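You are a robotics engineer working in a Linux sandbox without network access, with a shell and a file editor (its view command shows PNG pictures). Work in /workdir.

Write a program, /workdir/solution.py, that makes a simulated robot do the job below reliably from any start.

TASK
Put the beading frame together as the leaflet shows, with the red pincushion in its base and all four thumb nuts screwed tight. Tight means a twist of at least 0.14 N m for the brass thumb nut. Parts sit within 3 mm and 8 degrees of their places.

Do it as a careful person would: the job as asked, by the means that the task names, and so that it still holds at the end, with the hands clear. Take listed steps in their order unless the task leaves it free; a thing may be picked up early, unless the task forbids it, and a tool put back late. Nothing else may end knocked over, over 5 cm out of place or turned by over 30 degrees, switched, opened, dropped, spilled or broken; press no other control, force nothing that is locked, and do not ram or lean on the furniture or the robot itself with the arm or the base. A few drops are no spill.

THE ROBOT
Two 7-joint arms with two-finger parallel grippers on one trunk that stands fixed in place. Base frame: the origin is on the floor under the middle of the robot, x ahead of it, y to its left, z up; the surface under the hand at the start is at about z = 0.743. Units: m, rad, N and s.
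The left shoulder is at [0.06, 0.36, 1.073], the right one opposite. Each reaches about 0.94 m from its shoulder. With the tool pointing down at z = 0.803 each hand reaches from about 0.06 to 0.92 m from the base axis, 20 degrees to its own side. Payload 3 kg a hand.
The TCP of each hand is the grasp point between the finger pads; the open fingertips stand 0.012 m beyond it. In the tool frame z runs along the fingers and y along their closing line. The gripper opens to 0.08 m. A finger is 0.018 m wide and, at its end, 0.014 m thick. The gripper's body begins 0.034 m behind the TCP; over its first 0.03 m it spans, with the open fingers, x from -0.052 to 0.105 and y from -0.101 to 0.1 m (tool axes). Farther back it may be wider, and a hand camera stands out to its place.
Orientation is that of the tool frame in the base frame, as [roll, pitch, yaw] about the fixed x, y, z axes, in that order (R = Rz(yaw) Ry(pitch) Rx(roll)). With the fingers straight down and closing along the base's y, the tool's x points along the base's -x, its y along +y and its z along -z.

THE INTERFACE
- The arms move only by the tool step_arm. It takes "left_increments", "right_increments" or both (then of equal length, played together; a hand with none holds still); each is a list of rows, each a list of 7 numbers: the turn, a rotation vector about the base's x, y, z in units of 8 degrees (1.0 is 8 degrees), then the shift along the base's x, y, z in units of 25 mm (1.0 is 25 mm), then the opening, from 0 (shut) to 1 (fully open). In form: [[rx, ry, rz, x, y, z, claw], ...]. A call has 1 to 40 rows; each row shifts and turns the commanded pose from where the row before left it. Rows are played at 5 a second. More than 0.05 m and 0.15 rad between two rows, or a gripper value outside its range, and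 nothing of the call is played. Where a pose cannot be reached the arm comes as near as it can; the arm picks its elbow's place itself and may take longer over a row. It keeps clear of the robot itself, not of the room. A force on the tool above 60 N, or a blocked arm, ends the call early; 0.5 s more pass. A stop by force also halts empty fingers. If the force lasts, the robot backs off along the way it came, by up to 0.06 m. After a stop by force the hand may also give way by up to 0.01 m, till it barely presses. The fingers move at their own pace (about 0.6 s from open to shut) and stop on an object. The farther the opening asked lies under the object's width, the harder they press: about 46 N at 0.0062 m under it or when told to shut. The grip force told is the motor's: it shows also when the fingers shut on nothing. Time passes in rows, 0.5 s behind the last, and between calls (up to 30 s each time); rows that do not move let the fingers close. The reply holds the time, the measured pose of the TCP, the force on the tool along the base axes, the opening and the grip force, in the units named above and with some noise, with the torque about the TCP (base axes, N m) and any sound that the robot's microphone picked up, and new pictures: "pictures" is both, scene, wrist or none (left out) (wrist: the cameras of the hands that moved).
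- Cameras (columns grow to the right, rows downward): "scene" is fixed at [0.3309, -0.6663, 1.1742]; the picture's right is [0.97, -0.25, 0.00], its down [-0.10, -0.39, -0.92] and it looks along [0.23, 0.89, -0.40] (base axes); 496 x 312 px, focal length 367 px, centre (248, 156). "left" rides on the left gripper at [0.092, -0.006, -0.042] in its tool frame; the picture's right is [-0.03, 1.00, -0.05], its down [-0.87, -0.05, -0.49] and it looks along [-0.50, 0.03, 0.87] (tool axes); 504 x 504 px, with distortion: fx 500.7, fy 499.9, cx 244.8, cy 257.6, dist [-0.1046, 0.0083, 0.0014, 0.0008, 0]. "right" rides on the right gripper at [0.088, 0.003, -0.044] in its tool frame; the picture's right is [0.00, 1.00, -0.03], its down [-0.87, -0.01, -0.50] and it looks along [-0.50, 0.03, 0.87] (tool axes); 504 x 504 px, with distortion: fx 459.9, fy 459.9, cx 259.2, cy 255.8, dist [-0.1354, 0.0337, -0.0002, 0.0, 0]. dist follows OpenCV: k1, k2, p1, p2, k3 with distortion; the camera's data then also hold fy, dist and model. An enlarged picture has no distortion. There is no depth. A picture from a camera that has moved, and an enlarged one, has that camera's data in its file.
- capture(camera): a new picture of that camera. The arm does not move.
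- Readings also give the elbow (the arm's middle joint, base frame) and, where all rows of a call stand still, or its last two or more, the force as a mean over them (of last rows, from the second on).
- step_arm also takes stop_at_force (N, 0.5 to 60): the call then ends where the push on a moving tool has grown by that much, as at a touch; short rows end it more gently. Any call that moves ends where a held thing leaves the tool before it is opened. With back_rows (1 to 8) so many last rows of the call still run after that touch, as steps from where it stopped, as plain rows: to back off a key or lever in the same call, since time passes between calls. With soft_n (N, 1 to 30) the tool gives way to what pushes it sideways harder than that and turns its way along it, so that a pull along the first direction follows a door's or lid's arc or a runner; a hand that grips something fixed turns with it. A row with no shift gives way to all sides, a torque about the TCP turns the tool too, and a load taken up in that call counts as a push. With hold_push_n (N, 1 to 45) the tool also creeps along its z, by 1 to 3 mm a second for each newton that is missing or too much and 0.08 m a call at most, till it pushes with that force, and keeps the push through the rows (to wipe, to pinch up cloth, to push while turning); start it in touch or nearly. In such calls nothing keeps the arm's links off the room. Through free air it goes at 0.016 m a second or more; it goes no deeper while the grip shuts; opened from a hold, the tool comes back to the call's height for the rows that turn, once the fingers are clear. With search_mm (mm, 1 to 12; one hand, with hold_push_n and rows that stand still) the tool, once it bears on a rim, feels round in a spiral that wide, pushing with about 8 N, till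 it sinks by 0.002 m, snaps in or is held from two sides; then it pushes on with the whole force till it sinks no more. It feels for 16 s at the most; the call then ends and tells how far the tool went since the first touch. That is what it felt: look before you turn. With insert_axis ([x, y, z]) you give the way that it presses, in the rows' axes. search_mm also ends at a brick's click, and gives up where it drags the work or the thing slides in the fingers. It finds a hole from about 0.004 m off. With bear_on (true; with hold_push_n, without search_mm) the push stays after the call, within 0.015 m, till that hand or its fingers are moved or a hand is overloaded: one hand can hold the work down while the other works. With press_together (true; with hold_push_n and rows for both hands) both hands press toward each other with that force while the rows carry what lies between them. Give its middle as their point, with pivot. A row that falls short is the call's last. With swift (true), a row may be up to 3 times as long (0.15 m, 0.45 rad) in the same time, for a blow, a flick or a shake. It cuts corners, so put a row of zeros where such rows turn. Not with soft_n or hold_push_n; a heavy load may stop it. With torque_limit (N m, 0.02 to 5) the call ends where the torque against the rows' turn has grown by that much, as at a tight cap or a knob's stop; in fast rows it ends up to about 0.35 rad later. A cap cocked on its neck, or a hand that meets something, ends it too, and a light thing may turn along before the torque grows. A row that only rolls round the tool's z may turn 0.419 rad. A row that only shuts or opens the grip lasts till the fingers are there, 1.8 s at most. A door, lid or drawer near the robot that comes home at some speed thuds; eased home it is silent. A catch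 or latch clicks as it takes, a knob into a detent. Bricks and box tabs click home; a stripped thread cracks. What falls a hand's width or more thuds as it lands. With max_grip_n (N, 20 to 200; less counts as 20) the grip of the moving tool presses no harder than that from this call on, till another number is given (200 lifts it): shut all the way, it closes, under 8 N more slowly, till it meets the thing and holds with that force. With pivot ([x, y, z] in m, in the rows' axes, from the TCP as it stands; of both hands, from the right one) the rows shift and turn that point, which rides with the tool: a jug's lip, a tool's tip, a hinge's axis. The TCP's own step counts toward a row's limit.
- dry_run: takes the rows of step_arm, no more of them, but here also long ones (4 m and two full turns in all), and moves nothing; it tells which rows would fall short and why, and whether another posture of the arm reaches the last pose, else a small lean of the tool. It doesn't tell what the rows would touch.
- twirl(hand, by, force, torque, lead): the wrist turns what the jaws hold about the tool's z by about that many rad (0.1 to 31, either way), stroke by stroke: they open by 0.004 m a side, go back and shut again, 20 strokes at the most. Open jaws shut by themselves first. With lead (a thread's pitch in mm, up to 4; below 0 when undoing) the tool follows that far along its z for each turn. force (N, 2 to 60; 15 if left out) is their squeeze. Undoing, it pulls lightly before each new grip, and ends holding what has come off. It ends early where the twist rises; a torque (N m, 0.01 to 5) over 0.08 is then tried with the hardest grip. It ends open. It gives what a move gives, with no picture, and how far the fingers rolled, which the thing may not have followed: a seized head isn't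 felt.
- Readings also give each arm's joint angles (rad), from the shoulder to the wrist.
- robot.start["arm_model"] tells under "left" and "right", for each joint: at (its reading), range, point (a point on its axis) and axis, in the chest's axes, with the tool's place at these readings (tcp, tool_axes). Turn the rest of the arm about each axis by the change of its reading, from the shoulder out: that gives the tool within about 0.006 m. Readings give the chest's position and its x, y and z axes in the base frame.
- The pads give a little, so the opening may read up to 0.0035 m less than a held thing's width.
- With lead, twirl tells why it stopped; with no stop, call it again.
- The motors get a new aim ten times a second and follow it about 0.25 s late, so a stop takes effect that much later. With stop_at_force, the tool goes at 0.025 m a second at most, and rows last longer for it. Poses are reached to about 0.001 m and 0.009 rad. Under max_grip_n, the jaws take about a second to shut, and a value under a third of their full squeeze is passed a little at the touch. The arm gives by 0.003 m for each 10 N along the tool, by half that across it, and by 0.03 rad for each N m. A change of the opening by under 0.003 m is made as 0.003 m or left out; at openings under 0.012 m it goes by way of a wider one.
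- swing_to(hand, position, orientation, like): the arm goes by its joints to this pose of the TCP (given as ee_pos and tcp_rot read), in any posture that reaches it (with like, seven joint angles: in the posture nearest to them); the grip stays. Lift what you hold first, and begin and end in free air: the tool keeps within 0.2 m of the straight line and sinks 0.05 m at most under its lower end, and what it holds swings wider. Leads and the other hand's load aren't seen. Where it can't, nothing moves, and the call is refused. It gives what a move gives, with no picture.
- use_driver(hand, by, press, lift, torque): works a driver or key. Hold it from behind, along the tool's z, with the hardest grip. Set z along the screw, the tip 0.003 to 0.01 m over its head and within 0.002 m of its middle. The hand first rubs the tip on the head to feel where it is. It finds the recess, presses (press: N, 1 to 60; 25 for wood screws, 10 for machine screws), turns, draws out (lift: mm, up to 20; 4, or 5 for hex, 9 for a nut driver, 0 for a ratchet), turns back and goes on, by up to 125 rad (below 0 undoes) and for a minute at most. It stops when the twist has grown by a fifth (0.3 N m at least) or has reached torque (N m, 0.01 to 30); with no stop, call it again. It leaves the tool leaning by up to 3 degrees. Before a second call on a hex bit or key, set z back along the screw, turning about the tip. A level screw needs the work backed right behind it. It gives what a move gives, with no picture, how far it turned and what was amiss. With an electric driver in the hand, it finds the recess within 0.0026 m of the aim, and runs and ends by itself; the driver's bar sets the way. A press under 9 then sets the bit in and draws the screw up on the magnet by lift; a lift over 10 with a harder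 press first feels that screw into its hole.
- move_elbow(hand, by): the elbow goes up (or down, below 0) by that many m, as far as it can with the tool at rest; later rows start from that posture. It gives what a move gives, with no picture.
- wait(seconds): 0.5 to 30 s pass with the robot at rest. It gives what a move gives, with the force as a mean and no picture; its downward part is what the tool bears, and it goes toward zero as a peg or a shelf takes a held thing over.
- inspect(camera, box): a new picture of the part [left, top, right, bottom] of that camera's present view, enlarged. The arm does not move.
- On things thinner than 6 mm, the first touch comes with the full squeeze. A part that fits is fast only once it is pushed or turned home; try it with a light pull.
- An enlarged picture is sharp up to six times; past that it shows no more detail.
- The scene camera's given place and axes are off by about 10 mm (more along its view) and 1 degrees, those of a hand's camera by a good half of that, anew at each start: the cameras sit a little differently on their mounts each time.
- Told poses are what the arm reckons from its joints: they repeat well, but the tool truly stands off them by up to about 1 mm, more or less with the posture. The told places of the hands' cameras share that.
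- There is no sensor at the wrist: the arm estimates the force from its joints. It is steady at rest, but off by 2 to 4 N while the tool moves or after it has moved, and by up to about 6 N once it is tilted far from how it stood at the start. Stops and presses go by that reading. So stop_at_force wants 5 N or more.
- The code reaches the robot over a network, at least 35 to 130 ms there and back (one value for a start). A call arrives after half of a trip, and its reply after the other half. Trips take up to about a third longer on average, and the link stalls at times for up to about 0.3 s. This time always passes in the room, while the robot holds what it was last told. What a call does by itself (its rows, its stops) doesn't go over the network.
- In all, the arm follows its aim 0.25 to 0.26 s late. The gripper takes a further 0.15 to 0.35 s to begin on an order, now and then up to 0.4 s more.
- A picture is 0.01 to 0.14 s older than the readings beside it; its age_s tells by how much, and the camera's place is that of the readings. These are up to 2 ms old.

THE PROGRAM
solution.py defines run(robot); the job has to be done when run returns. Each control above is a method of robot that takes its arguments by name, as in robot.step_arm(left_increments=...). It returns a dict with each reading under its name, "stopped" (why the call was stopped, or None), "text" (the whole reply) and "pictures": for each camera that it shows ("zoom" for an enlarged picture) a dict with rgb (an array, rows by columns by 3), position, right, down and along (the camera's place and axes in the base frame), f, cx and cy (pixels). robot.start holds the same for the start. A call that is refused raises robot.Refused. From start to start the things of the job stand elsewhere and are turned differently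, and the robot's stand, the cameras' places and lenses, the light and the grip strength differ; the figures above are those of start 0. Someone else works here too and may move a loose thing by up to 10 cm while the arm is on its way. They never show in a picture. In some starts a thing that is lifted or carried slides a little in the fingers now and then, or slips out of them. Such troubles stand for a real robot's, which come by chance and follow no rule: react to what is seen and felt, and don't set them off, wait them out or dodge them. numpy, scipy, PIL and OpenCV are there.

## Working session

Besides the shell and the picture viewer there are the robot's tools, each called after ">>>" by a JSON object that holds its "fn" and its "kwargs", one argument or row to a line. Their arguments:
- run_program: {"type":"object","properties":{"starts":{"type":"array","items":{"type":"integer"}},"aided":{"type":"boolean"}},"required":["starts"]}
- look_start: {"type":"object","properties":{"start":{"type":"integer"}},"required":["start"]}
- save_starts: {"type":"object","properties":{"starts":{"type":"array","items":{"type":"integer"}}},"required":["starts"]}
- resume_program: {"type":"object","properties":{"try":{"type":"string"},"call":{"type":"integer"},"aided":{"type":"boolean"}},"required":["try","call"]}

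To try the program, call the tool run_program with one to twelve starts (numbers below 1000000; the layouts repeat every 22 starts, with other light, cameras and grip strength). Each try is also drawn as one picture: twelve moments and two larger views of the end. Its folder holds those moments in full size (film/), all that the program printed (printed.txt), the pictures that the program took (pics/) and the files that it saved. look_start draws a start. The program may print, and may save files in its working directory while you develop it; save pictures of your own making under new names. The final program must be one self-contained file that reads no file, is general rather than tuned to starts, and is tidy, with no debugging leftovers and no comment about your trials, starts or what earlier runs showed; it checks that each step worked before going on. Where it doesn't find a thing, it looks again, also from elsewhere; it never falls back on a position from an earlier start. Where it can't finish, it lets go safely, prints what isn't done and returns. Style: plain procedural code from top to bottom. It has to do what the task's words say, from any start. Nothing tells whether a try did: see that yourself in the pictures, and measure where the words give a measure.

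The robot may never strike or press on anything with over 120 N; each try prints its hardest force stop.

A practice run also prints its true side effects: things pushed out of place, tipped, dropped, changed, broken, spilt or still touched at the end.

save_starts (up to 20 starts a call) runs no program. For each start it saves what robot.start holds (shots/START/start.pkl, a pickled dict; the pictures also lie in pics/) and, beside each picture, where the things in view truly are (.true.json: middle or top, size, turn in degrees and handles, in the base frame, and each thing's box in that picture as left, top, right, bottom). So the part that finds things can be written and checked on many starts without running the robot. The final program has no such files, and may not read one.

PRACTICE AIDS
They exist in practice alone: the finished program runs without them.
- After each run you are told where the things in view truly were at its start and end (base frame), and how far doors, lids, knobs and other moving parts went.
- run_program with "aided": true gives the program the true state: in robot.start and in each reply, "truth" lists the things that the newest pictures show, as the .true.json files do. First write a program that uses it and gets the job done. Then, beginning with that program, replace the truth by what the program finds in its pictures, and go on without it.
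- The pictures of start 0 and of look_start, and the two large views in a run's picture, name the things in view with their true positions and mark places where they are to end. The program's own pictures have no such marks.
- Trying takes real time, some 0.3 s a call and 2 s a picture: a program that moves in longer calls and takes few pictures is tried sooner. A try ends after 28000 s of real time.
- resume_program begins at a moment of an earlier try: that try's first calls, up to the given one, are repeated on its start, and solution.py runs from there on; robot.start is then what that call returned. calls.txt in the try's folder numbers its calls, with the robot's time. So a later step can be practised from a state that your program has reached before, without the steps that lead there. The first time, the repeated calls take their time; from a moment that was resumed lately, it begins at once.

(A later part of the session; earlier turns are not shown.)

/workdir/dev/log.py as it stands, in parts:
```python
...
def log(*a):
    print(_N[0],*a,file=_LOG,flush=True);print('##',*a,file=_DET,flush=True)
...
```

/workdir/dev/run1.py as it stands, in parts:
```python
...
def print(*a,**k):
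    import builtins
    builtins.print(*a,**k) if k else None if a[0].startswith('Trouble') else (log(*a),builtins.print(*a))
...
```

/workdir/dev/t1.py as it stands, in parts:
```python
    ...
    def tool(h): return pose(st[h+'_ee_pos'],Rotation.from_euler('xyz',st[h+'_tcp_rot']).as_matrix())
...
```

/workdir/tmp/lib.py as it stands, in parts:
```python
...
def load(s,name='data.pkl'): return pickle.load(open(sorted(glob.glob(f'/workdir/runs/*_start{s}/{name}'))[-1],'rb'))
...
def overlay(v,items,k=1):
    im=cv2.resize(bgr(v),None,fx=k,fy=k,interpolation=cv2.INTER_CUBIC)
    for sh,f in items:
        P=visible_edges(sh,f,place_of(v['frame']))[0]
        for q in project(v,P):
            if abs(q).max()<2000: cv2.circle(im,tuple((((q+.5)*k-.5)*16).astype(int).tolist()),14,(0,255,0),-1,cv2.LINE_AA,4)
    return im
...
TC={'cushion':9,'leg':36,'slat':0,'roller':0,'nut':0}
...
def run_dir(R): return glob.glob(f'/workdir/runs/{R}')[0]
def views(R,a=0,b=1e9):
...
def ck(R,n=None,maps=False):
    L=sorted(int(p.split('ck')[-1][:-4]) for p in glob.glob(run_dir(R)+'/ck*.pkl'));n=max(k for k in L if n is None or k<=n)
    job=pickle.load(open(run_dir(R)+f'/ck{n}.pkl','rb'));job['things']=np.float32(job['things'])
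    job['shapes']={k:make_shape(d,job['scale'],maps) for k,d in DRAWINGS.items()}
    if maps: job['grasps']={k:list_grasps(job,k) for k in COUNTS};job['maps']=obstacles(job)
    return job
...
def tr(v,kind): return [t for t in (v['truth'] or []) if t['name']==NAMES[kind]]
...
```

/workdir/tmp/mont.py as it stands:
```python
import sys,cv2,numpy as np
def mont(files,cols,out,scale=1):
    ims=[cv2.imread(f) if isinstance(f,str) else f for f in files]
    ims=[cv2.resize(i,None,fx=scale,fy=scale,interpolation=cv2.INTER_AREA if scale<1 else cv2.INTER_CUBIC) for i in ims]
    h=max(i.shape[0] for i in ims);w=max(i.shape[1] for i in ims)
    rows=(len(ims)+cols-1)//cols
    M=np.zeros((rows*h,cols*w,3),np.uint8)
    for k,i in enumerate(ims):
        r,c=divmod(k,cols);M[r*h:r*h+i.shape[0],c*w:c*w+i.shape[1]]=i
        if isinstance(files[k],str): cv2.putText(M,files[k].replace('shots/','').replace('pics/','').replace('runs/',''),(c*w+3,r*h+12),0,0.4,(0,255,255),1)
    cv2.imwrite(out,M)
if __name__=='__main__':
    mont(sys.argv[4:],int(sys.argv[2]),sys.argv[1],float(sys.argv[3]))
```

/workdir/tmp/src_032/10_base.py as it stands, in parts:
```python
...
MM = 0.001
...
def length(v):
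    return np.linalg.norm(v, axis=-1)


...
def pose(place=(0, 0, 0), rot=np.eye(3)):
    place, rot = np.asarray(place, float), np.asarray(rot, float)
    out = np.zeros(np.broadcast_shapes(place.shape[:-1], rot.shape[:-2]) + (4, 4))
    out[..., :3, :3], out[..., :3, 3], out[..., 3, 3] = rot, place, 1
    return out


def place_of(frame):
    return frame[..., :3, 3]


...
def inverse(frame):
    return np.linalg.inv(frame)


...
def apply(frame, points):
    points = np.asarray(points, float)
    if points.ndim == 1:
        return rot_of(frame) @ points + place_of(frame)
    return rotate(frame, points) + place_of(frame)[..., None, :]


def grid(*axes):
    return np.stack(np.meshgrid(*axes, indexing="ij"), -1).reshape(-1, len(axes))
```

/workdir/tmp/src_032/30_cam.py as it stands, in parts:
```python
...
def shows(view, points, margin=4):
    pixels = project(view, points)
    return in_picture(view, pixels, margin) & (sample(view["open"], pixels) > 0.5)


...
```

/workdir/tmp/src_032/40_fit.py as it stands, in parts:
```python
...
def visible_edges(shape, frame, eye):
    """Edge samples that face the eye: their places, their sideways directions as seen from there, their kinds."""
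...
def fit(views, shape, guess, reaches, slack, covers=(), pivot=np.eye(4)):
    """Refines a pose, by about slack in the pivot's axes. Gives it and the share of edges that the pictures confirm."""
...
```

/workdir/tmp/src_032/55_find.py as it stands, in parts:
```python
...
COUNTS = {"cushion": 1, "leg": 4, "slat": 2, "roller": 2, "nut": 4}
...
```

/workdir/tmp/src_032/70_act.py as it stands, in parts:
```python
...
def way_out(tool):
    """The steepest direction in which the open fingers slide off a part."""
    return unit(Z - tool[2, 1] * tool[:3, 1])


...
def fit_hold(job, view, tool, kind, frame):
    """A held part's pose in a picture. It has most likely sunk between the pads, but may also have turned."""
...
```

```bash
cd /workdir && cat src/80_nuts.py src/90_main.py; cat dev/log.py dev/run1.py dev/drop.py; cat tmp/lib.py; cat tmp/brief.sh
```

```text
# ---------------------------------------------------------------- screwing the nuts down

PITCH = 1 * MM
# A nut runs freely for more than this many radians before it meets the roller.
FREE_RUN = 29.0
TIGHT = 0.14
STROKE_STEP = 2 * np.pi / FOLDS["nut"]


def in_steps(start, end, step):
    return np.linspace(start, end, int(abs(end - start) / step) + 2)[1:]


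def start_thread(job, target):
    """Turns the held nut onto the stud that it touches, with a light push. Gives the angle."""
    hand = job["held"]["hand"]
    tools, costs = carrying_poses(job, target)
    able = np.roll(costs < HOPELESS, -costs.argmin())
    angles = in_steps(0, min(np.cumprod(able).sum() - 1, 14) * STROKE_STEP, 0.08)
    tool = shifted(tools[costs.argmin()], (job["aim"][hand][2, 3] - tools[costs.argmin(), 2, 3] - 1.2 * MM) * Z)
    follow(job, hand, shifted(spun(tool, place_of(target), angles), -np.outer(angles / (2 * np.pi) * PITCH, Z)), exact=False, max_grip_n=20)
    return angles[-1]


def plan_stroke(job, hand, seated):
    """The cost, the first tool pose and the angle of the best stroke, with the fingertips just above the roller."""
    rots = turn(np.arange(-60, 61, 7.5)[:, None] * DEG * Y) @ DOWN
    grasps = pose(-0.003 * rots[:, :, 2], rots)
    grasps = shifted(grasps, -apply(grasps, finger_points(0.0))[..., 2:].min(1) * Z)
    tools = seated @ symmetries("nut")[:, None] @ grasps
    costs = tool_costs(hand, tools, HOLDS["nut"][0] * MM, obstacles(job, {"kind": "nut", "frame": seated}), job["table"])[0]
    steps = stroke_lengths(costs[None])[0]
    totals = costs + np.take_along_axis(costs, (np.arange(len(costs))[:, None] + steps) % len(costs), 0) + 30 / np.maximum(steps, 0.5)
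    best = np.unravel_index(totals.argmin(), totals.shape)
    return totals[best], tools[best], steps[best] * STROKE_STEP


def measure_nut(job, hand, seat, rot):
    """The pose that the nut on that stud has once it is down, and how far above that it is now."""
    views = look_at(job, hand, [part_points(job, seated_part(job, seat), 0.02)], rot, 2, nearest=0.15)
    tip, score = measure_stud(job, views, seat_frame(job, legs_under(job, seat)[0]))
    if score < 0.8 * SEEN:
        look_over(job, hand, place_of(job["base"]))
        raise RuntimeError("the frame is not where it was")
    seated = tip + (seat["local"][2, 3] - STUD_TIP * job["scale"]) * Z
    frame, score = max((fit(views, job["shapes"]["nut"], pose(seated + gap * Z), (3, 2, 1.5, 1, 1), SLACK["nut"])
                        for gap in (0, THREAD_LENGTH / 2, THREAD_LENGTH)), key=lambda found: found[1])
    if score < SEEN or length(place_of(frame)[:2] - seated[:2]) > 0.004:
        seat["doubts"] += 1
        if seat["doubts"] > 1:
            give_up_seat(job, seat)
        look_over(job, hand, place_of(job["base"]))
        raise RuntimeError("the nut is not to be seen on its stud")
    return pose(at_height(place_of(frame), seated[2])), frame[2, 3] - seated[2]


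def make_stroke(job, hand, tool, path, grip, torque_limit):
    """Grips the nut, turns it and lets go. Gives the angle, and the twist that the fingers were relieved of."""
    opening, width = job["opening"][hand], HOLDS["nut"][0] * MM * job["scale"]
    settle(job, hand, tool, 0.7 * MM)
    try:
        set_opening(job, hand, 0.0, max_grip_n=grip)
        if abs(job["now"][hand + "_grip_width"] - width) > 0.005:
            raise RuntimeError("the fingers did not close on the nut as they should")
        follow(job, hand, path, torque_limit=torque_limit)
        twist = job["now"][hand + "_torque"][2]
    finally:
        set_opening(job, hand, opening, exact=False)
    angle = wrap(-turn_vector(rot_of(job["aim"][hand]) @ rot_of(tool).T)[2] - 2.5) + 2.5
    return angle, twist - job["now"][hand + "_torque"][2]


def is_tight(twists):
    """Whether the nut has stood well over the twist asked for three times, or that twist many times."""
    return sum(twist > 1.5 * TIGHT for twist in twists[-9:]) >= 3 or len(twists) >= 18 and sorted(twists)[-6] > TIGHT


def screw_down(job, hand, seat, tool, centre, stroke):
    """Long strokes with a light grip, and short firm ones that try the twist and press the loose base down meanwhile."""
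    quick, limit = 0.38 if tool[2, 2] < -0.9999 else 0.135, max(seat["turned"], FREE_RUN) + 40
    twists, angle, firm = [], 0.0, seat["turned"] > FREE_RUN
    # The pads hold best on the flats of the knurl, so the firm strokes begin at several angles.
    starts = itertools.cycle(spun(shifted(tool, 0.0015 * Z), centre, (0, 0.115, 0.23)))
    while not is_tight(twists) and seat["turned"] < limit:
        if angle > 0.3:
            follow(job, hand, spun(job["aim"][hand], centre, -in_steps(0, angle, quick)), exact=False)
            lift_elbow(job, hand)
        if firm:
            start = next(starts)
            angle, twist = make_stroke(job, hand, start, spun(shifted(start, -0.003 * Z), centre, in_steps(0, 0.14, 0.013)), 200, 0.3)
            twists = twists + [twist] if max(twists[-2:] + [twist]) > 0.55 * TIGHT else []
        else:
            free = seat["turned"] + stroke < FREE_RUN
            angle, _ = make_stroke(job, hand, shifted(tool, 0.8 * PITCH * Z * free),
                                   spun(tool, centre, in_steps(0, stroke, quick if free else 0.135)), 20, 0.45 if free else 0.27)
        seat["turned"] += max(angle, 0.5)
        firm = bool(twists) or not firm and seat["turned"] > FREE_RUN
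    return is_tight(twists)


def tighten(job, seat):
    """Screws a started nut down. It is done once it has stood the twist and is then seen to be down."""
    plans = {hand: plan_stroke(job, hand, seat_frame(job, seat)) for hand in HANDS}
    hand = min(HANDS, key=lambda hand: plans[hand][0] + 0.8 * parked(job, hand))
    park(job, OTHER[hand])
    seated, gap = measure_nut(job, hand, seat, rot_of(plans[hand][1]))
    if seat["tight"]:
        seat.update(done=gap < 0.0027, tight=False)
        if not seat["done"]:
            raise RuntimeError("the nut binds before it is down")
        return
    if seat["turned"] > FREE_RUN and gap > 0.7 * THREAD_LENGTH:
        seat["turned"] = 0.0
    cost, tool, stroke = plan_stroke(job, hand, seated)
    if cost >= HOPELESS:
        raise RuntimeError("there is no room to turn the nut")
    job["opening"][hand] = HOLDS["nut"][0] * MM * job["scale"] + 0.01
    travel(job, hand, raised(hand, tool, 0.03))
    try:
        if move(job, hand, tool, stop_at_force=10):
            raise RuntimeError("something kept the fingers from the nut")
        seat["tight"] = screw_down(job, hand, seat, tool, place_of(seated), stroke)
    finally:
        move(job, hand, raised(hand, job["aim"][hand], 0.05), exact=False)
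    if not seat["tight"]:
        raise RuntimeError("the nut has not become tight")




# ---------------------------------------------------------------- the job

SEARCH_PLACES = np.array([(0, 0, 0), (-0.22, 0, 0), (-0.2, -0.3, 0), (0.08, -0.3, 0), (-0.2, 0.3, 0), (0.08, 0.3, 0)])


def list_seats(scale):
    """The places of the parts on the base, in the order of the leaflet."""
    corners = list(itertools.product((-95, 95), (-65, 65)))
    places = ([("cushion", 0, 0, 0, 0)] + [("leg", x, y, 0, 0) for x, y in corners] + [("slat", x, 0, 65, 90) for x in (-95, 95)]
              + [("roller", 0, y, 76, 0) for y in (-65, 65)] + [("nut", x, y, 89, 0) for x, y in corners])
    return [{"kind": kind, "local": pose(np.multiply(place, scale * MM), turn(heading * DEG * Z)), "filled": False, "done": False}
            for kind, *place, heading in places]


def get_to_know(job):
    """Finds the base, calibrates the cameras on it, and finds the parts and what stands round them."""
    for hand in HANDS:
        move(job, hand, within_reach(hand, shifted(job["aim"][hand], Z * (1.16 - job["aim"][hand][2, 3])), EASY_SPAN))
    views, base = survey(job)
    if base is None:
        raise RuntimeError("the base is not to be seen")
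    closer = []
    for hand in ("right", "left"):
        park(job, OTHER[hand])
        closer += views_round_base(job, hand, base)
    if not calibrate(job, views + closer, base):
        raise RuntimeError("the cameras could not be calibrated on the base")
    job.update(seats=list_seats(job["scale"]), loose=[], mistaken=[], searches=0, last_seen=place_of(job["base"]),
               grasps={kind: list_grasps(job, kind) for kind in COUNTS})
    look_over_table(job, views)


def seek(job):
    """Looks for missing parts: where one was last seen, then over the whole table, then closely round the base."""
    count = job["searches"]
    job["searches"] += 1
    if count == 1:
        return look_over_table(job, survey(job)[0])
    place = job["last_seen"] if count in (0, 2) else place_of(job["base"]) + SEARCH_PLACES[(count - 3) % len(SEARCH_PLACES)]
    return look_over(job, "left" if place[1] > (0.25 if count == 2 else 0) else "right", place)


def next_step(job):
    if "maps" not in job:
        return get_to_know(job)
    if held := job["held"]:
        held["tries"] += 1
        fits = not held["stopover"] and carrying_poses(job, entry_frame(job, held["seat"]))[1].min() < HOPELESS
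        return mount(job) if fits and held["tries"] <= 3 else set_aside(job)
    undone = [seat for seat in job["seats"] if not seat["done"]]
    if started := [seat for seat in undone if seat["filled"]]:
        return tighten(job, started[0])
    seats = [seat for seat in undone if seat["kind"] == undone[0]["kind"]]
    parts = [part for part in job["loose"] if part["kind"] == undone[0]["kind"]]
    if len(parts) < len(seats) and job["searches"] < (3 if parts else 3 + len(SEARCH_PLACES)):
        return seek(job)
    if not parts:
        raise RuntimeError(f"a {undone[0]['kind']} is nowhere to be seen")
    plan = len(undone) == len(job["seats"]) - 1 and plan_clearing(job) or plan_next(job, parts, seats)
    return take(job, plan) if plan["cost"] < HOPELESS else reconsider(job, plan["part"])


def left_to_do(job):
    return [seat["kind"] for seat in job.get("seats") or list_seats(1.0) if not seat["done"]]


def run(robot):
    job, troubles = new_job(robot), 0
    for _ in range(150):
        if not left_to_do(job) or troubles >= 25:
            break
        try:
            next_step(job)
        except (RuntimeError, robot.Refused) as trouble:
            print(f"Trouble: {trouble}.")
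            troubles += 1
    for step, *arguments in [(set_aside,)] * bool(job["held"]) + [(park, hand) for hand in HANDS]:
        try:
            step(job, *arguments)
        except (RuntimeError, robot.Refused) as trouble:
            print(f"Trouble: {trouble}.")
    print(f"Not done: {', '.join(left_to_do(job))}." if left_to_do(job) else "The frame is together and its four nuts are tight.")




import pickle,time as _t,os as _os
np.set_printoptions(precision=1,suppress=True,linewidth=250)
_LOG=open('log.txt','w');_DET=open('detail.txt','w');_N=[0];_V=open('views.seq','wb');_T0=_t.time();_TR={}
_NM={'cushion':'red pincushion','leg':'frame leg','slat':'side slat','roller':'taped roller','nut':'brass thumb nut'}
def log(*a):
    print(_N[0],*a,file=_LOG,flush=True);print('##',*a,file=_DET,flush=True)
def _d(a,b):
    return '%s %s'%((place_of(b)-place_of(a))*1e3,turn_vector(rot_of(b)@rot_of(a).T)/DEG)
_call=call
def call(job,control,**k):
    r=_call(job,control,**k);_N[0]+=1
    h=k.get('hand') or k.get('camera') or ('left' if 'left_increments' in k else 'right' if 'right_increments' in k else job.get('_h','left'));job['_h']=h
    ex=[l for l in r['text'].split('\n') if not l.startswith(('left_','right_','chest','left joints','right joints','clock','stops so far'))]
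    if control!='inspect' and (control!='wait' or ex): print(_N[0],job['now'].get('clock'),control[:5],h[0],{a:(len(b) if 'incr' in a else b) for a,b in k.items()},np.array(job['now'][h+'_ee_pos'])*1e3,'F',job['now'][h+'_wrist_force'],'T',job['now'][h+'_torque'],'w',job['now'][h+'_grip_width'],ex,file=_DET,flush=True)
    for l in ex:
        if control!='inspect' and not any(s in l for s in('as much as was asked','so far','arm can: row 1','torque grew')): log('   !',l[:150])
    return r
_picture=picture
def picture(job,hand,*a,**k):
    v=_picture(job,hand,*a,**k);v['n']=_N[0];v['tool']=tool_pose(job,hand);v['truth']=job['now'].get('truth');v['held']=job['held'] and dict(job['held'])
    pickle.dump({k:(cv2.imencode('.png',x)[1] if k=='rgb' else np.packbits(x>0) if k=='open' else x) for k,x in v.items()},_V);_V.flush()
    return v
def _wrap(name,after):
    f=globals()[name]
    def g(*a,**k):
        pre=a[0]['held']['frame'] if name=='check_hold' else None
        r=f(*a,**k);after(r if pre is None else pre,*a,**k);return r
    globals()[name]=g
_F=[None]
def _fit(r,*a,**k): _F.append(r);del _F[:-30]
_wrap('fit',_fit)
_wrap('examine',lambda r,job,v,kind,g:log('  examine',kind,(place_of(r[0])-place_of(g))*1e3,'tilt %.0f'%(np.arccos(np.clip(r[0][2,2],-1,1))/DEG),'%.2f'%r[1]))
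_wrap('study',lambda *a:_TR.update(st=1))
_wrap('plan_move',lambda *a:0)
_wrap('reconsider',lambda *a:(_TR.pop('st',0),log('reconsidered')))
_wrap('best_move',lambda p,*a:_TR.pop('st',0) and log('TAKE',p['part']['kind'],p['hand'],place_of(p['tool'])*1e3,'cost %.1f tilt %.0f open %.0f'%(p['cost'],np.arccos(min(1,-p['tool'][2,2]))/DEG,p['opening']*1e3),'stopover' if p['stopover'] else ''))
_wrap('check_hold',lambda pre,job:log('  hold',_d(pre,job['held']['frame']),'%.2f'%_TR['h'],'w',job['now'][job['held']['hand']+'_grip_width']))
_wrap('measure_seat',lambda r,job,h,seat,rot:log('  seat',place_of(r)*1e3,_d(seat_frame(job,seat),r),'%.2f %.2f'%(_F[-2][1],_F[-1][1]),'tilt %.0f'%(np.arccos(min(1,-rot[2,2]))/DEG)))
_wrap('settle',lambda r,job,h,tool,*a,**k:print('   settled',r,_d(tool,tool_pose(job,h)),file=_DET))
_wrap('lower',lambda r,job,tool,t,e:log('  lower',_d(tool,tool_pose(job,job['held']['hand']))))
_wrap('check_seat',lambda r,job,h,seat:log('  sits',_d(seat_frame(job,seat),_F[-1][0]),'%.2f'%_F[-1][1],'t',job['now']['clock'],'real %.0f'%(_t.time()-_T0)))
_wrap('take_stock',lambda r,job,*a:log('stock',place_of(job['base'])*1e3,'%.4f'%job['scale'],[(p['kind'][0],round(p['score']*100)) for p in job['loose']]))
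_wrap('fit_hold',lambda r,*a:_TR.update(h=r[1]))
_wrap('start_thread',lambda r,*a:log('  started %.1f'%r))
_wrap('measure_nut',lambda r,job,h,seat,rot:log('  nut',h,(place_of(r[0])-place_of(seat_frame(job,seat)))*1e3,'gap %.1f turned %.1f tilt %.0f'%(r[1]*1e3,seat['turned'],np.arccos(min(1,-rot[2,2]))/DEG),_TR.pop('r',''),'t',job['now']['clock'],'real %.0f'%(_t.time()-_T0)))
_wrap('make_stroke',lambda r,*a:_TR.update(r=_TR.get('r','')+(' L%.1f:%.0f'%(r[0],r[1]*100) if a[4]==20 else ' %.0f'%(r[1]*100))))
def _save(job,name):
    pickle.dump({k:v for k,v in job.items() if k not in('robot','maps','shapes')}|{'things':np.float16(job.get('things',0))},open(name,'wb'))
def _restore(robot,path):
    job=pickle.load(open(path,'rb'));job['robot']=robot;job['now'].update(robot.start);job['things']=np.float32(job['things'])
    job['shapes']={k:make_shape(d,job['scale'],True) for k,d in DRAWINGS.items()};job['grasps']={k:list_grasps(job,k) for k in COUNTS};job['maps']=obstacles(job);_N[0]=int(path.split('ck')[-1][:-4]);return job

_next=next_step;_run=run
def next_step(job):
    try: _next(job)
    except Exception as e:
        log('TROUBLE',repr(e));_TR['bad']=_TR.get('bad',0)+1
        if _TR['bad']>=13: raise KeyError('too many')
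        raise
    finally: _save(job,f'ck{_N[0]}.pkl')
def print(*a,**k):
    import builtins
    builtins.print(*a,**k) if k else None if a[0].startswith('Trouble') else (log(*a),builtins.print(*a))
def run(robot):
    try: _run(robot)
    except Exception:
        import traceback;log(traceback.format_exc()[-500:])
    import resource;log('peak MB',resource.getrusage(resource.RUSAGE_SELF).ru_maxrss//1024,'cpu %.0f'%_t.process_time())

_rng=np.random.default_rng(int(_os.getcwd().split('start')[-1]))
_DROPS={k:int(_rng.integers(COUNTS[k])) for k in _rng.choice(list(COUNTS),3,replace=False,p=[.12,.24,.2,.2,.24])}
_cruise=cruise
def cruise(job,hand,path):
    held=holding(job,hand)
    if held and held['kind'] in _DROPS and sum(s['filled'] for s in job['seats'] if s['kind']==held['kind'])>=_DROPS[held['kind']]:
        pts=apply(path@held['frame'],job['shapes'][held['kind']]['points'][::5])
        top=job['maps']['wide'][cells_of(MAP,pts)].max(-1)-job['table']
        ok=np.flatnonzero(top<(.045 if held['kind'] in('slat','roller') else .022))
        if len(ok):
            k=_rng.choice(ok);del _DROPS[held['kind']];_cruise(job,hand,path[:k+1]);log('DROP',held['kind'],place_of(path[k])*1e3)
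            set_opening(job,hand,held['width']+.012);set_opening(job,hand,0.)
    _cruise(job,hand,path)
import glob,pickle,sys,time,os
sys.path.insert(0,'/workdir/tmp')
from mont import mont
for _f in sorted(glob.glob('/workdir/src/*.py')): exec(compile(open(_f).read(),_f,'exec'))
np.set_printoptions(precision=3,suppress=True,linewidth=200)
def load(s,name='data.pkl'): return pickle.load(open(sorted(glob.glob(f'/workdir/runs/*_start{s}/{name}'))[-1],'rb'))
def bgr(v): return v['rgb'][...,::-1].copy()
def overlay(v,items,k=1):
    im=cv2.resize(bgr(v),None,fx=k,fy=k,interpolation=cv2.INTER_CUBIC)
    for sh,f in items:
        P=visible_edges(sh,f,place_of(v['frame']))[0]
        for q in project(v,P):
            if abs(q).max()<2000: cv2.circle(im,tuple((((q+.5)*k-.5)*16).astype(int).tolist()),14,(0,255,0),-1,cv2.LINE_AA,4)
    return im
def paramfit(groups,draw,p,reaches=(2,1.5,1,1,.6,.6)):
    p=np.array(p,float)
    for reach in reaches:
        A=[];b=[];w=[]
        for gi,g in enumerate(groups):
            views,f,s=g;sh=make_shape(draw(p+1e-4),s);D=[(make_shape(draw(p+1e-4+1e-6*e),s)['points']-sh['points'])/1e-9 for e in np.eye(len(p))]
            for v,P,N,off,pl,px in collect_edges(views,sh,f,reach*MM):
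                idx=length(apply(inverse(f),P)[:,None]-sh['points']).argmin(1)
                r=np.zeros((len(P),len(p)+6*len(groups)));r[:,:len(p)]=np.array([dot(rotate(f,d[idx]),N) for d in D]).T
                r[:,len(p)+6*gi:len(p)+6*gi+6]=motion_rows(P,N,f);A.append(r);b.append(off);w.append(pl)
        st=robust_step(np.vstack(A),np.concatenate(b),np.concatenate(w),.3*reach*MM,np.r_[[.002]*len(p),np.tile([.03]*3+[.002]*3,len(groups))],0)
        p+=st[:len(p)]*1e3
        for gi,g in enumerate(groups): g[1]=nudged(g[1],st[len(p)+6*gi:len(p)+6*gi+6])
    return p
def data(S):
    D=load(S);job=D['job']
    for v in D['survey']+D['cal']+[v for n in D['near'] for v in n[2]]: v['frame']=v['told']@job['mount_error'][v['hand']];job['held']=None;job['now']={h+'_grip_width':.08 for h in HANDS};v['open']=open_pixels(job,v['hand'],v,v['frame']@inverse(camera_in_tool(job,v['hand'])))
    job['shapes']={k:make_shape(d,job['scale'],True) for k,d in DRAWINGS.items()}
    return D,job
def heat(H,top=.31): return cv2.applyColorMap(np.uint8(np.clip(np.sqrt(np.maximum(H,0)/top),0,1)*255),cv2.COLORMAP_TURBO)
def ortho(views,z,cell=.005):
    P=cell_places(new_area((.1,-.85),(1.1,1.9),cell));A=[]
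    for v in views:
        px=project(v,at_height(P,z));a=sample(bgr(v).astype(np.float32),px);a[~in_picture(v,px)]=np.nan;A.append(a)
    import warnings;warnings.simplefilter('ignore')
    return np.uint8(np.nan_to_num(np.nanmedian(A,0)))
NAMES={'cushion':'red pincushion','leg':'frame leg','slat':'side slat','roller':'taped roller','nut':'brass thumb nut'}
TC={'cushion':9,'leg':36,'slat':0,'roller':0,'nut':0}
def terr(job,truth,p):
    c=apply(p['frame'],Z*TC[p['kind']]*MM*job['scale']);d=[length(c-t['centre']) for t in truth[NAMES[p['kind']]]]
    return int(np.argmin(d)),min(d)*1e3
def run_dir(R): return glob.glob(f'/workdir/runs/{R}')[0]
def views(R,a=0,b=1e9):
    V=[]
    if os.path.exists(run_dir(R)+'/views.pkl'): V=pickle.load(open(run_dir(R)+'/views.pkl','rb'))
    else:
        F=open(run_dir(R)+'/views.seq','rb')
        while F.peek(1): V.append(pickle.load(F))
    V=[v for v in V if a<=v['n']<=b]
    for v in V:
        v['rgb']=cv2.imdecode(v['rgb'],1);h,w=v['rgb'].shape[:2];v['open']=np.float32(np.unpackbits(v['open'])[:h*w].reshape(h,w))
    return {v['n']:v for v in V}
def ck(R,n=None,maps=False):
    L=sorted(int(p.split('ck')[-1][:-4]) for p in glob.glob(run_dir(R)+'/ck*.pkl'));n=max(k for k in L if n is None or k<=n)
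    job=pickle.load(open(run_dir(R)+f'/ck{n}.pkl','rb'));job['things']=np.float32(job['things'])
    job['shapes']={k:make_shape(d,job['scale'],maps) for k,d in DRAWINGS.items()}
    if maps: job['grasps']={k:list_grasps(job,k) for k in COUNTS};job['maps']=obstacles(job)
    return job
def label(im,t):
    im=im.copy();cv2.putText(im,str(t),(5,25),0,.9,(0,255,255),2);return im
def tr(v,kind): return [t for t in (v['truth'] or []) if t['name']==NAMES[kind]]
def crop(v,c,half=.06,size=300,im=None):
    p=project(v,np.array(c));r=int(half*v['f']/length(c-place_of(v['frame'])))
    return cv2.resize(cv2.getRectSubPix(bgr(v) if im is None else im,(2*r,2*r),tuple(map(float,p))),(size,size),interpolation=cv2.INTER_CUBIC)
#!/bin/bash
cd /workdir/runs; R=${1:-$(ls | tail -1 | cut -d_ -f1)}
for d in ${R}_*; do echo "== $d $(grep -o 'real [0-9]*' $d/log.txt | tail -1)"; grep -E "TROUBLE|heard|first touch|Error|peak|done|together|stopover" $d/log.txt | sed 's/RuntimeError//;s/  */ /g;s/\[ /[/g;s/, approached as far as the arm can//' | cut -c1-150; done
```

```bash
cd /workdir/tmp && cat q12.py; echo ------; cat q13.py; echo ------; cat q14.py; echo -----; cat ed.py; df -h /workdir | tail -1; ls ../runs | cut -d_ -f1 | uniq -c | tail -8
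```

```text
from lib import *
job=ck('033_start129',1223);sh=job['shapes']['nut']
V=views('033_start129',1150,1300)
f1=job['held']['frame'];f2=fit_hold(job,V[1232],V[1232]['tool'],'nut',V[1232]['tool']@f1)[0]
I=[overlay(V[1223],[(sh,V[1223]['tool']@f1)]),overlay(V[1232],[(sh,V[1232]['tool']@f1)]),overlay(V[1232],[(sh,f2)])]+[label(bgr(V[n]),n) for n in(1243,1246,1261,1152,1156)]
I=[cv2.resize(i,(330,330)) for i in I]
cv2.imwrite('a.png',np.vstack([np.hstack(I[k:k+4]) for k in range(0,8,4)]))
for c in((.81,-.08),(.75,-.42)):
  last=None
  for n,v in V.items():
    t=[(x['centre'],x['tilt']) for x in tr(v,'nut') if length(np.array(x['centre'][:2])-c)<.07]
    if t and t!=last: print(n,t);last=t
------
from lib import *
V=views('033_start129',1238,1270);I=[]
for n,ns in((1239,(1243,1246)),(1258,(1261,1264))):
    job=ck('033_start129',n);seat=[s for s in job['seats'] if s['filled'] and not s['done']][0];W=[V[k] for k in ns]
    leg=seat_frame(job,legs_under(job,seat)[0]);tip,score=measure_stud(job,W,leg);print(place_of(leg),tip,score)
    seated=tip+(seat["local"][2,3]-STUD_TIP*job["scale"])*Z
    for gap in(0,.003,.006):
        f,s=fit(W,job['shapes']['nut'],pose(seated+gap*Z),(3,2,1.5,1,1),SLACK['nut']);print('  ',(place_of(f)-seated)*1e3,s)
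    g,s=examine(job,W,'nut',pose(seated+.004*Z));print(place_of(g),s,g[2,2])
    R=[p['frame'] for p in assembled(job) if p['kind']=='roller']
    I+=[cv2.resize(overlay(v,[(job['shapes']['nut'],f)]+[(job['shapes']['roller'],r) for r in R]),(350,350)) for v in W]
cv2.imwrite('a.png',np.hstack(I))
------
from lib import *
for R in('033_start110','033_start129','033_start113'):
    job=ck(R,300,True)
    for kind in('slat','roller','leg'):
      G,W,D=job['grasps'][kind]
      for h in HANDS[:1] if R[-2:]!='29' else HANDS[1:]:
        out={}
        for g in G:
            if abs(g[1,1]-1)>1e-6: continue
            P=visible_edges(job['shapes'][kind],np.eye(4),place_of(g@camera_in_tool(job,h)))[0];n=in_picture(job['lens'][h],raw_pixels(job,h,g,P)).sum()
            c=place_of(g)+.003*g[:3,2]
            if kind=='leg' and length(c-.048*job['scale']*Z)<1e-5 or abs(c[2])<1e-5: out.setdefault(round(c[0]*1e3),[]).append('%d:%d'%(np.round(np.arctan2(g[0,2],-g[2,2])/DEG),n))
        for k in list(out)[::2]: print(R[-3:],h[0],round(job['lens'][h]['f']),kind,k,' '.join(out[k]))
-----
def sub(f,a,b):
    f='/workdir/'+f if not f.startswith('/') else f
    s=open(f).read();assert s.count(a)==1,(f,a,s.count(a));open(f,'w').write(s.replace(a,b))
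def subfn(f,name,new):
    import re
    f='/workdir/'+f
    s=open(f).read();m=re.search(r'^def '+name+r'\(.*?(?=^\S|\Z)',s,re.S|re.M);assert m,name
    open(f,'w').write(s[:m.start()]+(new.strip('\n')+'\n\n\n' if new.strip() else '')+s[m.end():])
/dev/vda        252G   14G   68G  17% /
      1 025
      8 026
      1 027
      8 029
      1 030
      1 031
      1 032
      8 033
```

```bash
cd /workdir/tmp && cat > q15.py <<'E'
from lib import *
import re
from multiprocessing import Pool
cv2.setNumThreads(1)
def one(R):
    out=[]
    ns=[int(l.split()[0]) for l in open(run_dir(R)+'/log.txt') if '  hold' in l]
    if not ns: return out
    V=views(R);job=ck(R)
    for n in ns:
        v=V.get(n)
        if not v or not v['held']: continue
        h=v['held'];job['held']=h;kind=h['kind'];prior=v['tool']@h['frame'];T=tr(v,kind)
        res=[]
        import lib
        f0=lib.fit
        def rec(views,shape,*a,**k):
            r=f0(views,shape,*a,**k);res.append((r[0],r[1],shows(v,visible_edges(shape,r[0],place_of(v['frame']))[0]).sum(),shape));return r
        lib.fit=rec;fit_hold(job,v,v['tool'],kind,prior);lib.fit=f0
        n0=shows(v,visible_edges(res[0][3],prior,place_of(v['frame']))[0]).sum()
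        c=lambda f:apply(f,Z*TC[kind]*MM*job['scale'])
        t=min((np.array(x['centre']) for x in T),key=lambda p:length(p-c(prior))) if T else None
        if t is not None and length(t-c(prior))>.03: t=None
        out.append((R,n,kind,n0,c(prior),t,[(c(r[0]),r[1],r[2]) for r in res]))
        v.pop('shades',0)
    return out
if __name__=='__main__':
    Rs=[os.path.basename(p) for p in sorted(glob.glob('/workdir/runs/0*')) if os.path.basename(p)[:3] in('026','029','033') and os.path.isdir(p)]
    with Pool(2) as P: A=sum(P.map(one,Rs,1),[])
    pickle.dump(A,open('holds.pkl','wb'));print(len(A))
E
time python q15.py
```

```text
760
real	1m47.179s
user	3m18.665s
sys	0m7.731s
```

```bash
cd /workdir/tmp && cat > q16.py <<'E'
from lib import *
A=pickle.load(open('holds.pkl','rb'))
def doubts(kind):
    d=[5*abs(z*MM) for z in np.arange(2.5,-11,-2.5)]
    rolls, sideways = ((-0.25, 0, 0.25), [0]) if kind == "roller" else ([0], (-0.006, 0, 0.006))
    return np.array(d+[0.13+4*abs(c[3]) for c in grid(rolls, (-0.15, 0, 0.15), [0], sideways, [0], (0, -0.004))])
np.set_printoptions(precision=1)
for kind in COUNTS:
    B=[a for a in A if a[2]==kind];print(kind,len(B),'with truth',sum(a[5] is not None for a in B),'n0',np.percentile([a[3] for a in B],[0,5,25,50,100]))
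    for R,n,_,n0,c0,t,res in B:
        s=np.array([r[1] for r in res]);m=np.array([r[2] for r in res]);d=doubts(kind)
        i=np.argmax(s-d);j=np.argmax(s*m/(np.maximum(m,n0)+6)-d)
        if length(res[i][0]-res[j][0])>.001 or length(res[j][0]-c0)>.003: print('  ',R,n,n0,'old',(res[i][0]-c0)*1e3,'%.2f'%s[i],m[i],'new',(res[j][0]-c0)*1e3,'%.2f'%s[j],m[j],'true',None if t is None else (t-c0)*1e3)
E
python q16.py
```

```text
cushion 51 with truth 48 n0 [29.  35.5 55.5 59.  82. ]
   026_start14 146 61 old [ 6.1 -0.5 -4.2] 0.64 61 new [-0.  -0.1  0.4] 0.49 61 true [ 0.6  0.3 -1.2]
   026_start7 130 63 old [ 6.7 -4.8 -1.8] 0.51 63 new [ 6.7 -4.8 -1.8] 0.51 63 true [-0.7  0.8 -0.9]
   033_start115 137 56 old [ 5.2 -3.4 -4.7] 0.62 56 new [ 5.2 -3.4 -4.7] 0.62 56 true [-1.3 -0.3 -0.9]
   033_start127 177 58 old [-1.1 -5.7 -5.4] 0.67 58 new [-1.1 -5.7 -5.4] 0.67 58 true None
leg 214 with truth 205 n0 [41. 43. 45. 47. 82.]
   026_start13 263 57 old [-0.6  4.8  1.9] 0.58 46 new [-0.1 -0.   0.4] 0.35 56 true [-0.9  7.2  1.7]
   026_start13 277 47 old [-2.1  4.1  0.5] 0.65 43 new [-0.  -0.  -0.5] 0.43 51 true [-3.2  5.6 -0.5]
   029_start7 377 50 old [-0.  -0.1  2.7] 0.84 48 new [-0.  -0.1  0.2] 0.81 50 true [ 0.4 -0.1  3.2]
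   029_start8 177 44 old [0.  0.  3.1] 0.78 41 new [0.  0.  3.1] 0.78 41 true [0.6 0.3 0.9]
   033_start113 426 69 old [-0.   0.1 -8.6] 0.68 82 new [-0.   0.1 -8.6] 0.68 82 true [ 0.4  0.4 -8.4]
slat 92 with truth 92 n0 [ 3.  26.3 43.  51.  86. ]
   029_start4 391 50 old [-0.6 -0.2 -5. ] 0.80 51 new [-0.6 -0.2 -5. ] 0.80 51 true [ 0.2  0.  -4.9]
   029_start7 673 52 old [-0.1 -0.  -5.6] 0.66 50 new [-0.1 -0.  -5.6] 0.66 50 true [ 0.7  0.4 -2.6]
   033_start110 504 3 old [ 5.8  1.3 -1.4] 0.62 17 new [  0.   -0.1 -10.5] 0.51 16 true [ 0.  -0.5  0.7]
   033_start110 559 17 old [ 6.7 -2.  -5.6] 0.69 8 new [-0.  -0.   0.5] 0.27 17 true [-6.2  1.8  5. ]
   033_start110 596 8 old [-5.7  1.7 -4.1] 0.55 17 new [-5.7  1.7 -4.1] 0.55 17 true [-10.8   3.    9.8]
   033_start110 605 17 old [ 0.  -0.   3.7] 0.58 8 new [ 0.  -0.   3.7] 0.58 8 true [-0.   5.8 13.7]
roller 231 with truth 231 n0 [ 16.   32.5  47.   49.  106. ]
   029_start7 778 33 old [ 0.5 -0.3  0.5] 0.92 32 new [ 0.7 -0.3 -0.5] 0.91 33 true [ 0.5 -0.3  1.6]
   033_start112 644 47 old [-0.   0.  -3.5] 0.66 54 new [-0.   0.  -3.5] 0.66 54 true [-0.1  0.1 -2.5]
nut 172 with truth 164 n0 [12.  29.6 46.8 53.  95. ]
   026_start14 901 30 old [-0.  -0.  -5.8] 0.81 53 new [-0.  -0.  -5.8] 0.81 53 true [-0.7  0.7 -5.9]
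   029_start4 801 45 old [-0.2  0.1 -3.2] 0.80 50 new [-0.2  0.1 -3.3] 0.81 51 true [ 0.5  0.1 -2.9]
   029_start4 1016 42 old [-0.1  0.1 -3.7] 0.75 60 new [-0.1  0.  -3.6] 0.74 60 true [-0.5 -0.6 -3.1]
   033_start115 1243 19 old [-0.8  0.2 -0. ] 0.92 12 new [ 7.  -1.5 -2.7] 0.93 24 true [-1.5 -0.9  0.3]
   033_start119 1094 49 old [ 5.7  2.3 -0.3] 0.73 43 new [ 0. -0. -0.] 0.55 49 true [-0.3 -0.1 -0.3]
   033_start129 1232 41 old [-6.4 -2.8  2.4] 0.95 10 new [ 0.1 -0.2 -0.2] 0.78 43 true None
```

```bash
cd /workdir/tmp && cat > q17.py <<'E'
from lib import *
I=[];J=[]
for R,n in(('033_start119',1094),('026_start7',130),('033_start115',137),('033_start127',177),('026_start14',146)):
    job=ck(R);v=views(R,n,n)[n];h=job['held']=v['held'];kind=h['kind'];prior=v['tool']@h['frame'];sh=job['shapes'][kind]
    f,s=fit_hold(job,v,v['tool'],kind,prior)
    I.append(cv2.resize(overlay(v,[(sh,prior)]),(300,300)));J.append(cv2.resize(overlay(v,[(sh,f)]),(300,300)))
    os.system(f"grep -A4 '^{n} .*hold' {run_dir(R)}/log.txt | cut -c1-140")
cv2.imwrite('a.png',np.vstack([np.hstack(I),np.hstack(J)]))
E
python q17.py
```

```text
1094   hold [ 5.4  0.  -2.8] [-0.   0.8  0. ] 0.73 w 0.0232
1099   hold [ 1.1 -0.  -1.1] [ 0. -0. -0.] 0.78 w 0.0232
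1099 TROUBLE RuntimeError('the nut cannot be brought there as it is held')
1104   hold [ 0.  -0.   0.1] [ 0.  0. -0.] 0.72 w 0.0232
1128   examine nut [-3.2  3.7  3.9] tilt 94 0.22
130   hold [-0.1  0.  -0.2] [ 0. -0. -0.] 0.34 w 0.0319
138   seat [819.9  20.7 761.5] [ 1.6 -0.1  0.3] [-0.  0. -0.] 0.35 0.75 tilt 23
141   hold [0.2 0.2 0.4] [-0. -0.  0.] 0.31 w 0.0319
143   lower [0.4 0.2 0.5] [ 0.  -0.3 -0.1]
151   sits [ 1.7 -0.5  1.4] [ 0.  -0.3 -0. ] 0.45 t 258.8 real 298
137   hold [-6.3 -0.   4.7] [-0.  -0.5 -0. ] 0.62 w 0.0324
143   seat [629.5  89.3 773.4] [-0.3  0.7  0.9] [ 0. -0.  0.] 0.54 0.65 tilt 1
146   hold [-0.   0.1  0.1] [-0.  0. -0.] 0.52 w 0.0324
158    ! the left tool went since the first touch: [0.004, -0.0033, -0.0157]
158    ! stopped in row 4 (left hand): it sank and bears again, or is held from two sides; the commanded pose is now the measured one
177   hold [-5.8  0.2  5.4] [-0. -0.  0.] 0.67 w 0.03
183   seat [721.7  57.  773.7] [ 0.4 -0.1 -0. ] [-0. -0.  0.] 0.53 0.65 tilt 0
187   hold [-0.  -0.1 -0.1] [0. 0. 0.] 0.42 w 0.03
220    ! the left tool went since the first touch: [-0.0022, -0.0063, -0.0146]
220    ! stopped in row 4 (left hand): it sank and bears again, or is held from two sides; the commanded pose is now the measured one
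146   hold [-0.  -0.1 -0.4] [ 0. -0.  0.] 0.49 w 0.0329
154   seat [677.  112.8 758.8] [ 1.  -0.3  0.2] [-0. -0. -0.] 0.36 0.56 tilt 0
157   hold [-0.  -0.  -0.4] [ 0. -0.  0.] 0.46 w 0.0329
164   lower [0.4 0.2 1.8] [-0.1  0.1 -0. ]
172   sits [ 0.6 -0.1  2. ] [0.1 0.  0. ] 0.51 t 282.1 real 303
```

View /workdir/tmp/a.png

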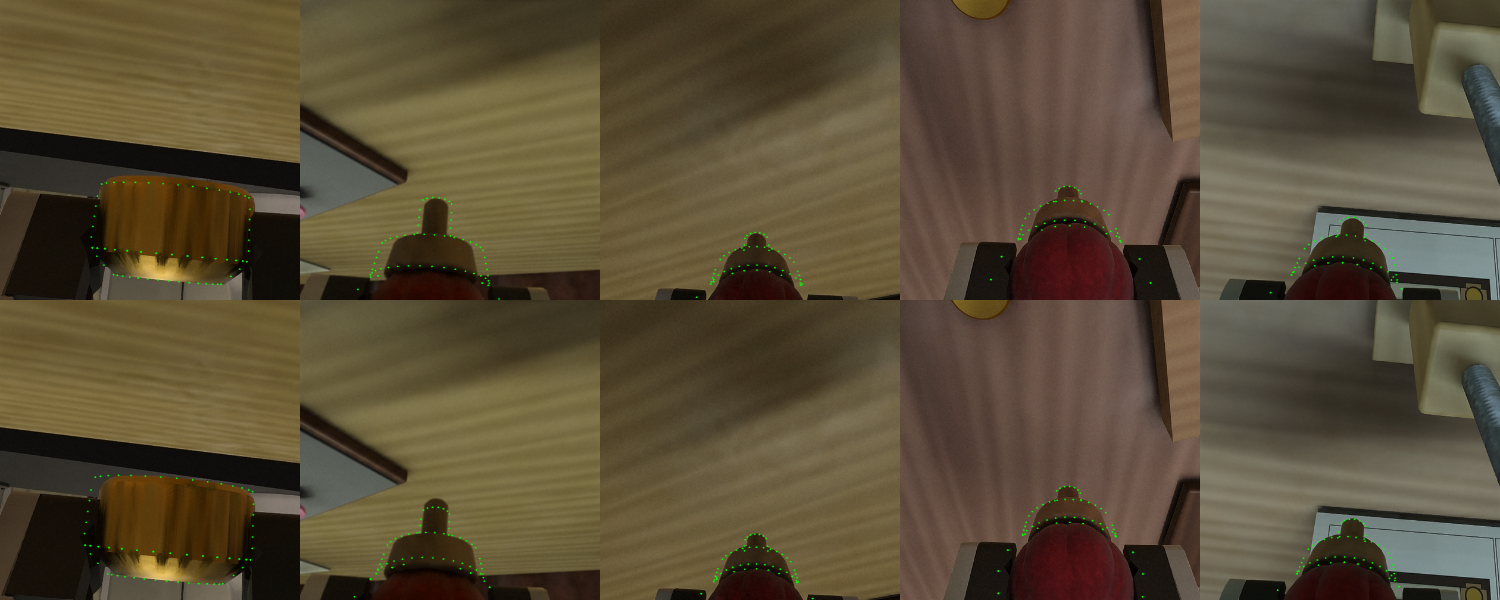

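```bash
cd /workdir/tmp && cat > q18.py <<'E'
from lib import *
A=pickle.load(open('holds.pkl','rb'))
np.set_printoptions(precision=2)
for R,n,kind,*_ in A:
    if kind!='cushion': continue
    job=ck(R);v=views(R,n,n)[n];h=job['held']=v['held'];tool=v['tool'];frame=tool@h['frame'];shape0=job['shapes'][kind];up=way_out(tool)
    pivot = inverse(frame) @ pose(place_of(tool), np.c_[np.cross(tool[:3, 1], up), tool[:3, 1], up]);S=[]
    Q=np.arange(0,.33,.03)
    for squeeze in Q:
        across=pivot[:3,1];shape=shape0
        shape = {**shape, "points": shape["points"] - squeeze * np.outer(shape["points"] @ across, across),
                 "solids": [(form, middle, half * [1 - squeeze, 1 - squeeze, 1]) for form, middle, half in shape["solids"]]}
        S.append(fit([v],shape,frame,(2,2,1.5,1.3),(.003, 0.002, 0.005, 0.0001, 0.0006, 0.002),pivot=pivot)[1])
    if h['tries']==0: print(R,n,'ratio %.2f'%(h['width']/.043/job['scale']),'best %.2f'%Q[np.argmax(S)],np.array(S))
E
python q18.py
```

```text
026_start11 180 ratio 0.85 best 0.21 [0.38 0.39 0.42 0.46 0.52 0.57 0.61 0.62 0.61 0.58 0.58 0.57]
026_start13 132 ratio 0.83 best 0.18 [0.3  0.31 0.33 0.37 0.43 0.49 0.55 0.54 0.49 0.45 0.43 0.4 ]
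026_start14 146 ratio 0.81 best 0.18 [0.34 0.33 0.39 0.46 0.58 0.69 0.7  0.6  0.5  0.47 0.43 0.4 ]
026_start16 141 ratio 0.85 best 0.24 [0.31 0.33 0.34 0.4  0.42 0.41 0.41 0.43 0.44 0.42 0.39 0.35]
026_start18 142 ratio 0.85 best 0.21 [0.32 0.34 0.37 0.41 0.46 0.53 0.64 0.72 0.71 0.63 0.56 0.52]
026_start20 137 ratio 0.80 best 0.18 [0.33 0.38 0.43 0.49 0.55 0.62 0.69 0.67 0.63 0.57 0.54 0.48]
026_start21 146 ratio 0.81 best 0.15 [0.35 0.36 0.42 0.5  0.58 0.63 0.58 0.51 0.47 0.47 0.41 0.37]
026_start7 130 ratio 0.79 best 0.21 [0.25 0.28 0.29 0.31 0.35 0.41 0.53 0.61 0.6  0.52 0.44 0.38]
029_start12 148 ratio 0.81 best 0.15 [0.36 0.38 0.44 0.52 0.58 0.61 0.58 0.5  0.44 0.38 0.35 0.34]
029_start16 141 ratio 0.77 best 0.24 [0.31 0.29 0.34 0.35 0.38 0.39 0.41 0.44 0.44 0.41 0.36 0.34]
029_start17 130 ratio 0.82 best 0.21 [0.29 0.28 0.29 0.32 0.42 0.51 0.62 0.65 0.57 0.52 0.5  0.44]
029_start19 127 ratio 0.85 best 0.18 [0.35 0.35 0.39 0.42 0.51 0.65 0.72 0.65 0.59 0.54 0.49 0.44]
029_start20 138 ratio 0.79 best 0.15 [0.3  0.34 0.38 0.45 0.56 0.66 0.66 0.63 0.58 0.56 0.46 0.41]
029_start4 134 ratio 0.87 best 0.15 [0.56 0.55 0.61 0.66 0.71 0.71 0.66 0.59 0.5  0.45 0.43 0.38]
029_start7 132 ratio 0.77 best 0.21 [0.29 0.32 0.36 0.43 0.47 0.47 0.45 0.49 0.47 0.47 0.46 0.46]
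029_start8 128 ratio 0.84 best 0.21 [0.26 0.27 0.3  0.34 0.39 0.47 0.55 0.59 0.55 0.44 0.38 0.35]
033_start110 154 ratio 0.80 best 0.18 [0.34 0.4  0.42 0.48 0.52 0.63 0.64 0.56 0.46 0.39 0.36 0.31]
033_start112 128 ratio 0.78 best 0.21 [0.33 0.31 0.29 0.32 0.38 0.47 0.52 0.55 0.5  0.45 0.43 0.37]
033_start112 181 ratio 0.77 best 0.18 [0.38 0.41 0.4  0.44 0.47 0.56 0.62 0.6  0.51 0.43 0.36 0.35]
033_start113 144 ratio 0.79 best 0.18 [0.4  0.43 0.47 0.56 0.62 0.66 0.68 0.63 0.52 0.44 0.38 0.34]
033_start113 189 ratio 0.80 best 0.15 [0.44 0.45 0.47 0.53 0.61 0.64 0.63 0.58 0.49 0.43 0.38 0.33]
033_start115 137 ratio 0.80 best 0.18 [0.25 0.28 0.34 0.4  0.47 0.56 0.62 0.58 0.5  0.43 0.4  0.37]
033_start116 145 ratio 0.81 best 0.18 [0.33 0.36 0.41 0.44 0.53 0.67 0.7  0.64 0.57 0.49 0.4  0.37]
033_start119 157 ratio 0.84 best 0.18 [0.37 0.39 0.42 0.45 0.54 0.63 0.63 0.57 0.5  0.42 0.35 0.29]
033_start127 133 ratio 0.77 best 0.21 [0.26 0.27 0.29 0.31 0.36 0.44 0.55 0.58 0.52 0.5  0.47 0.44]
033_start127 177 ratio 0.77 best 0.21 [0.27 0.3  0.35 0.39 0.46 0.51 0.65 0.7  0.62 0.55 0.5  0.47]
033_start129 130 ratio 0.83 best 0.15 [0.35 0.38 0.42 0.48 0.58 0.66 0.61 0.55 0.52 0.45 0.39 0.36]
```

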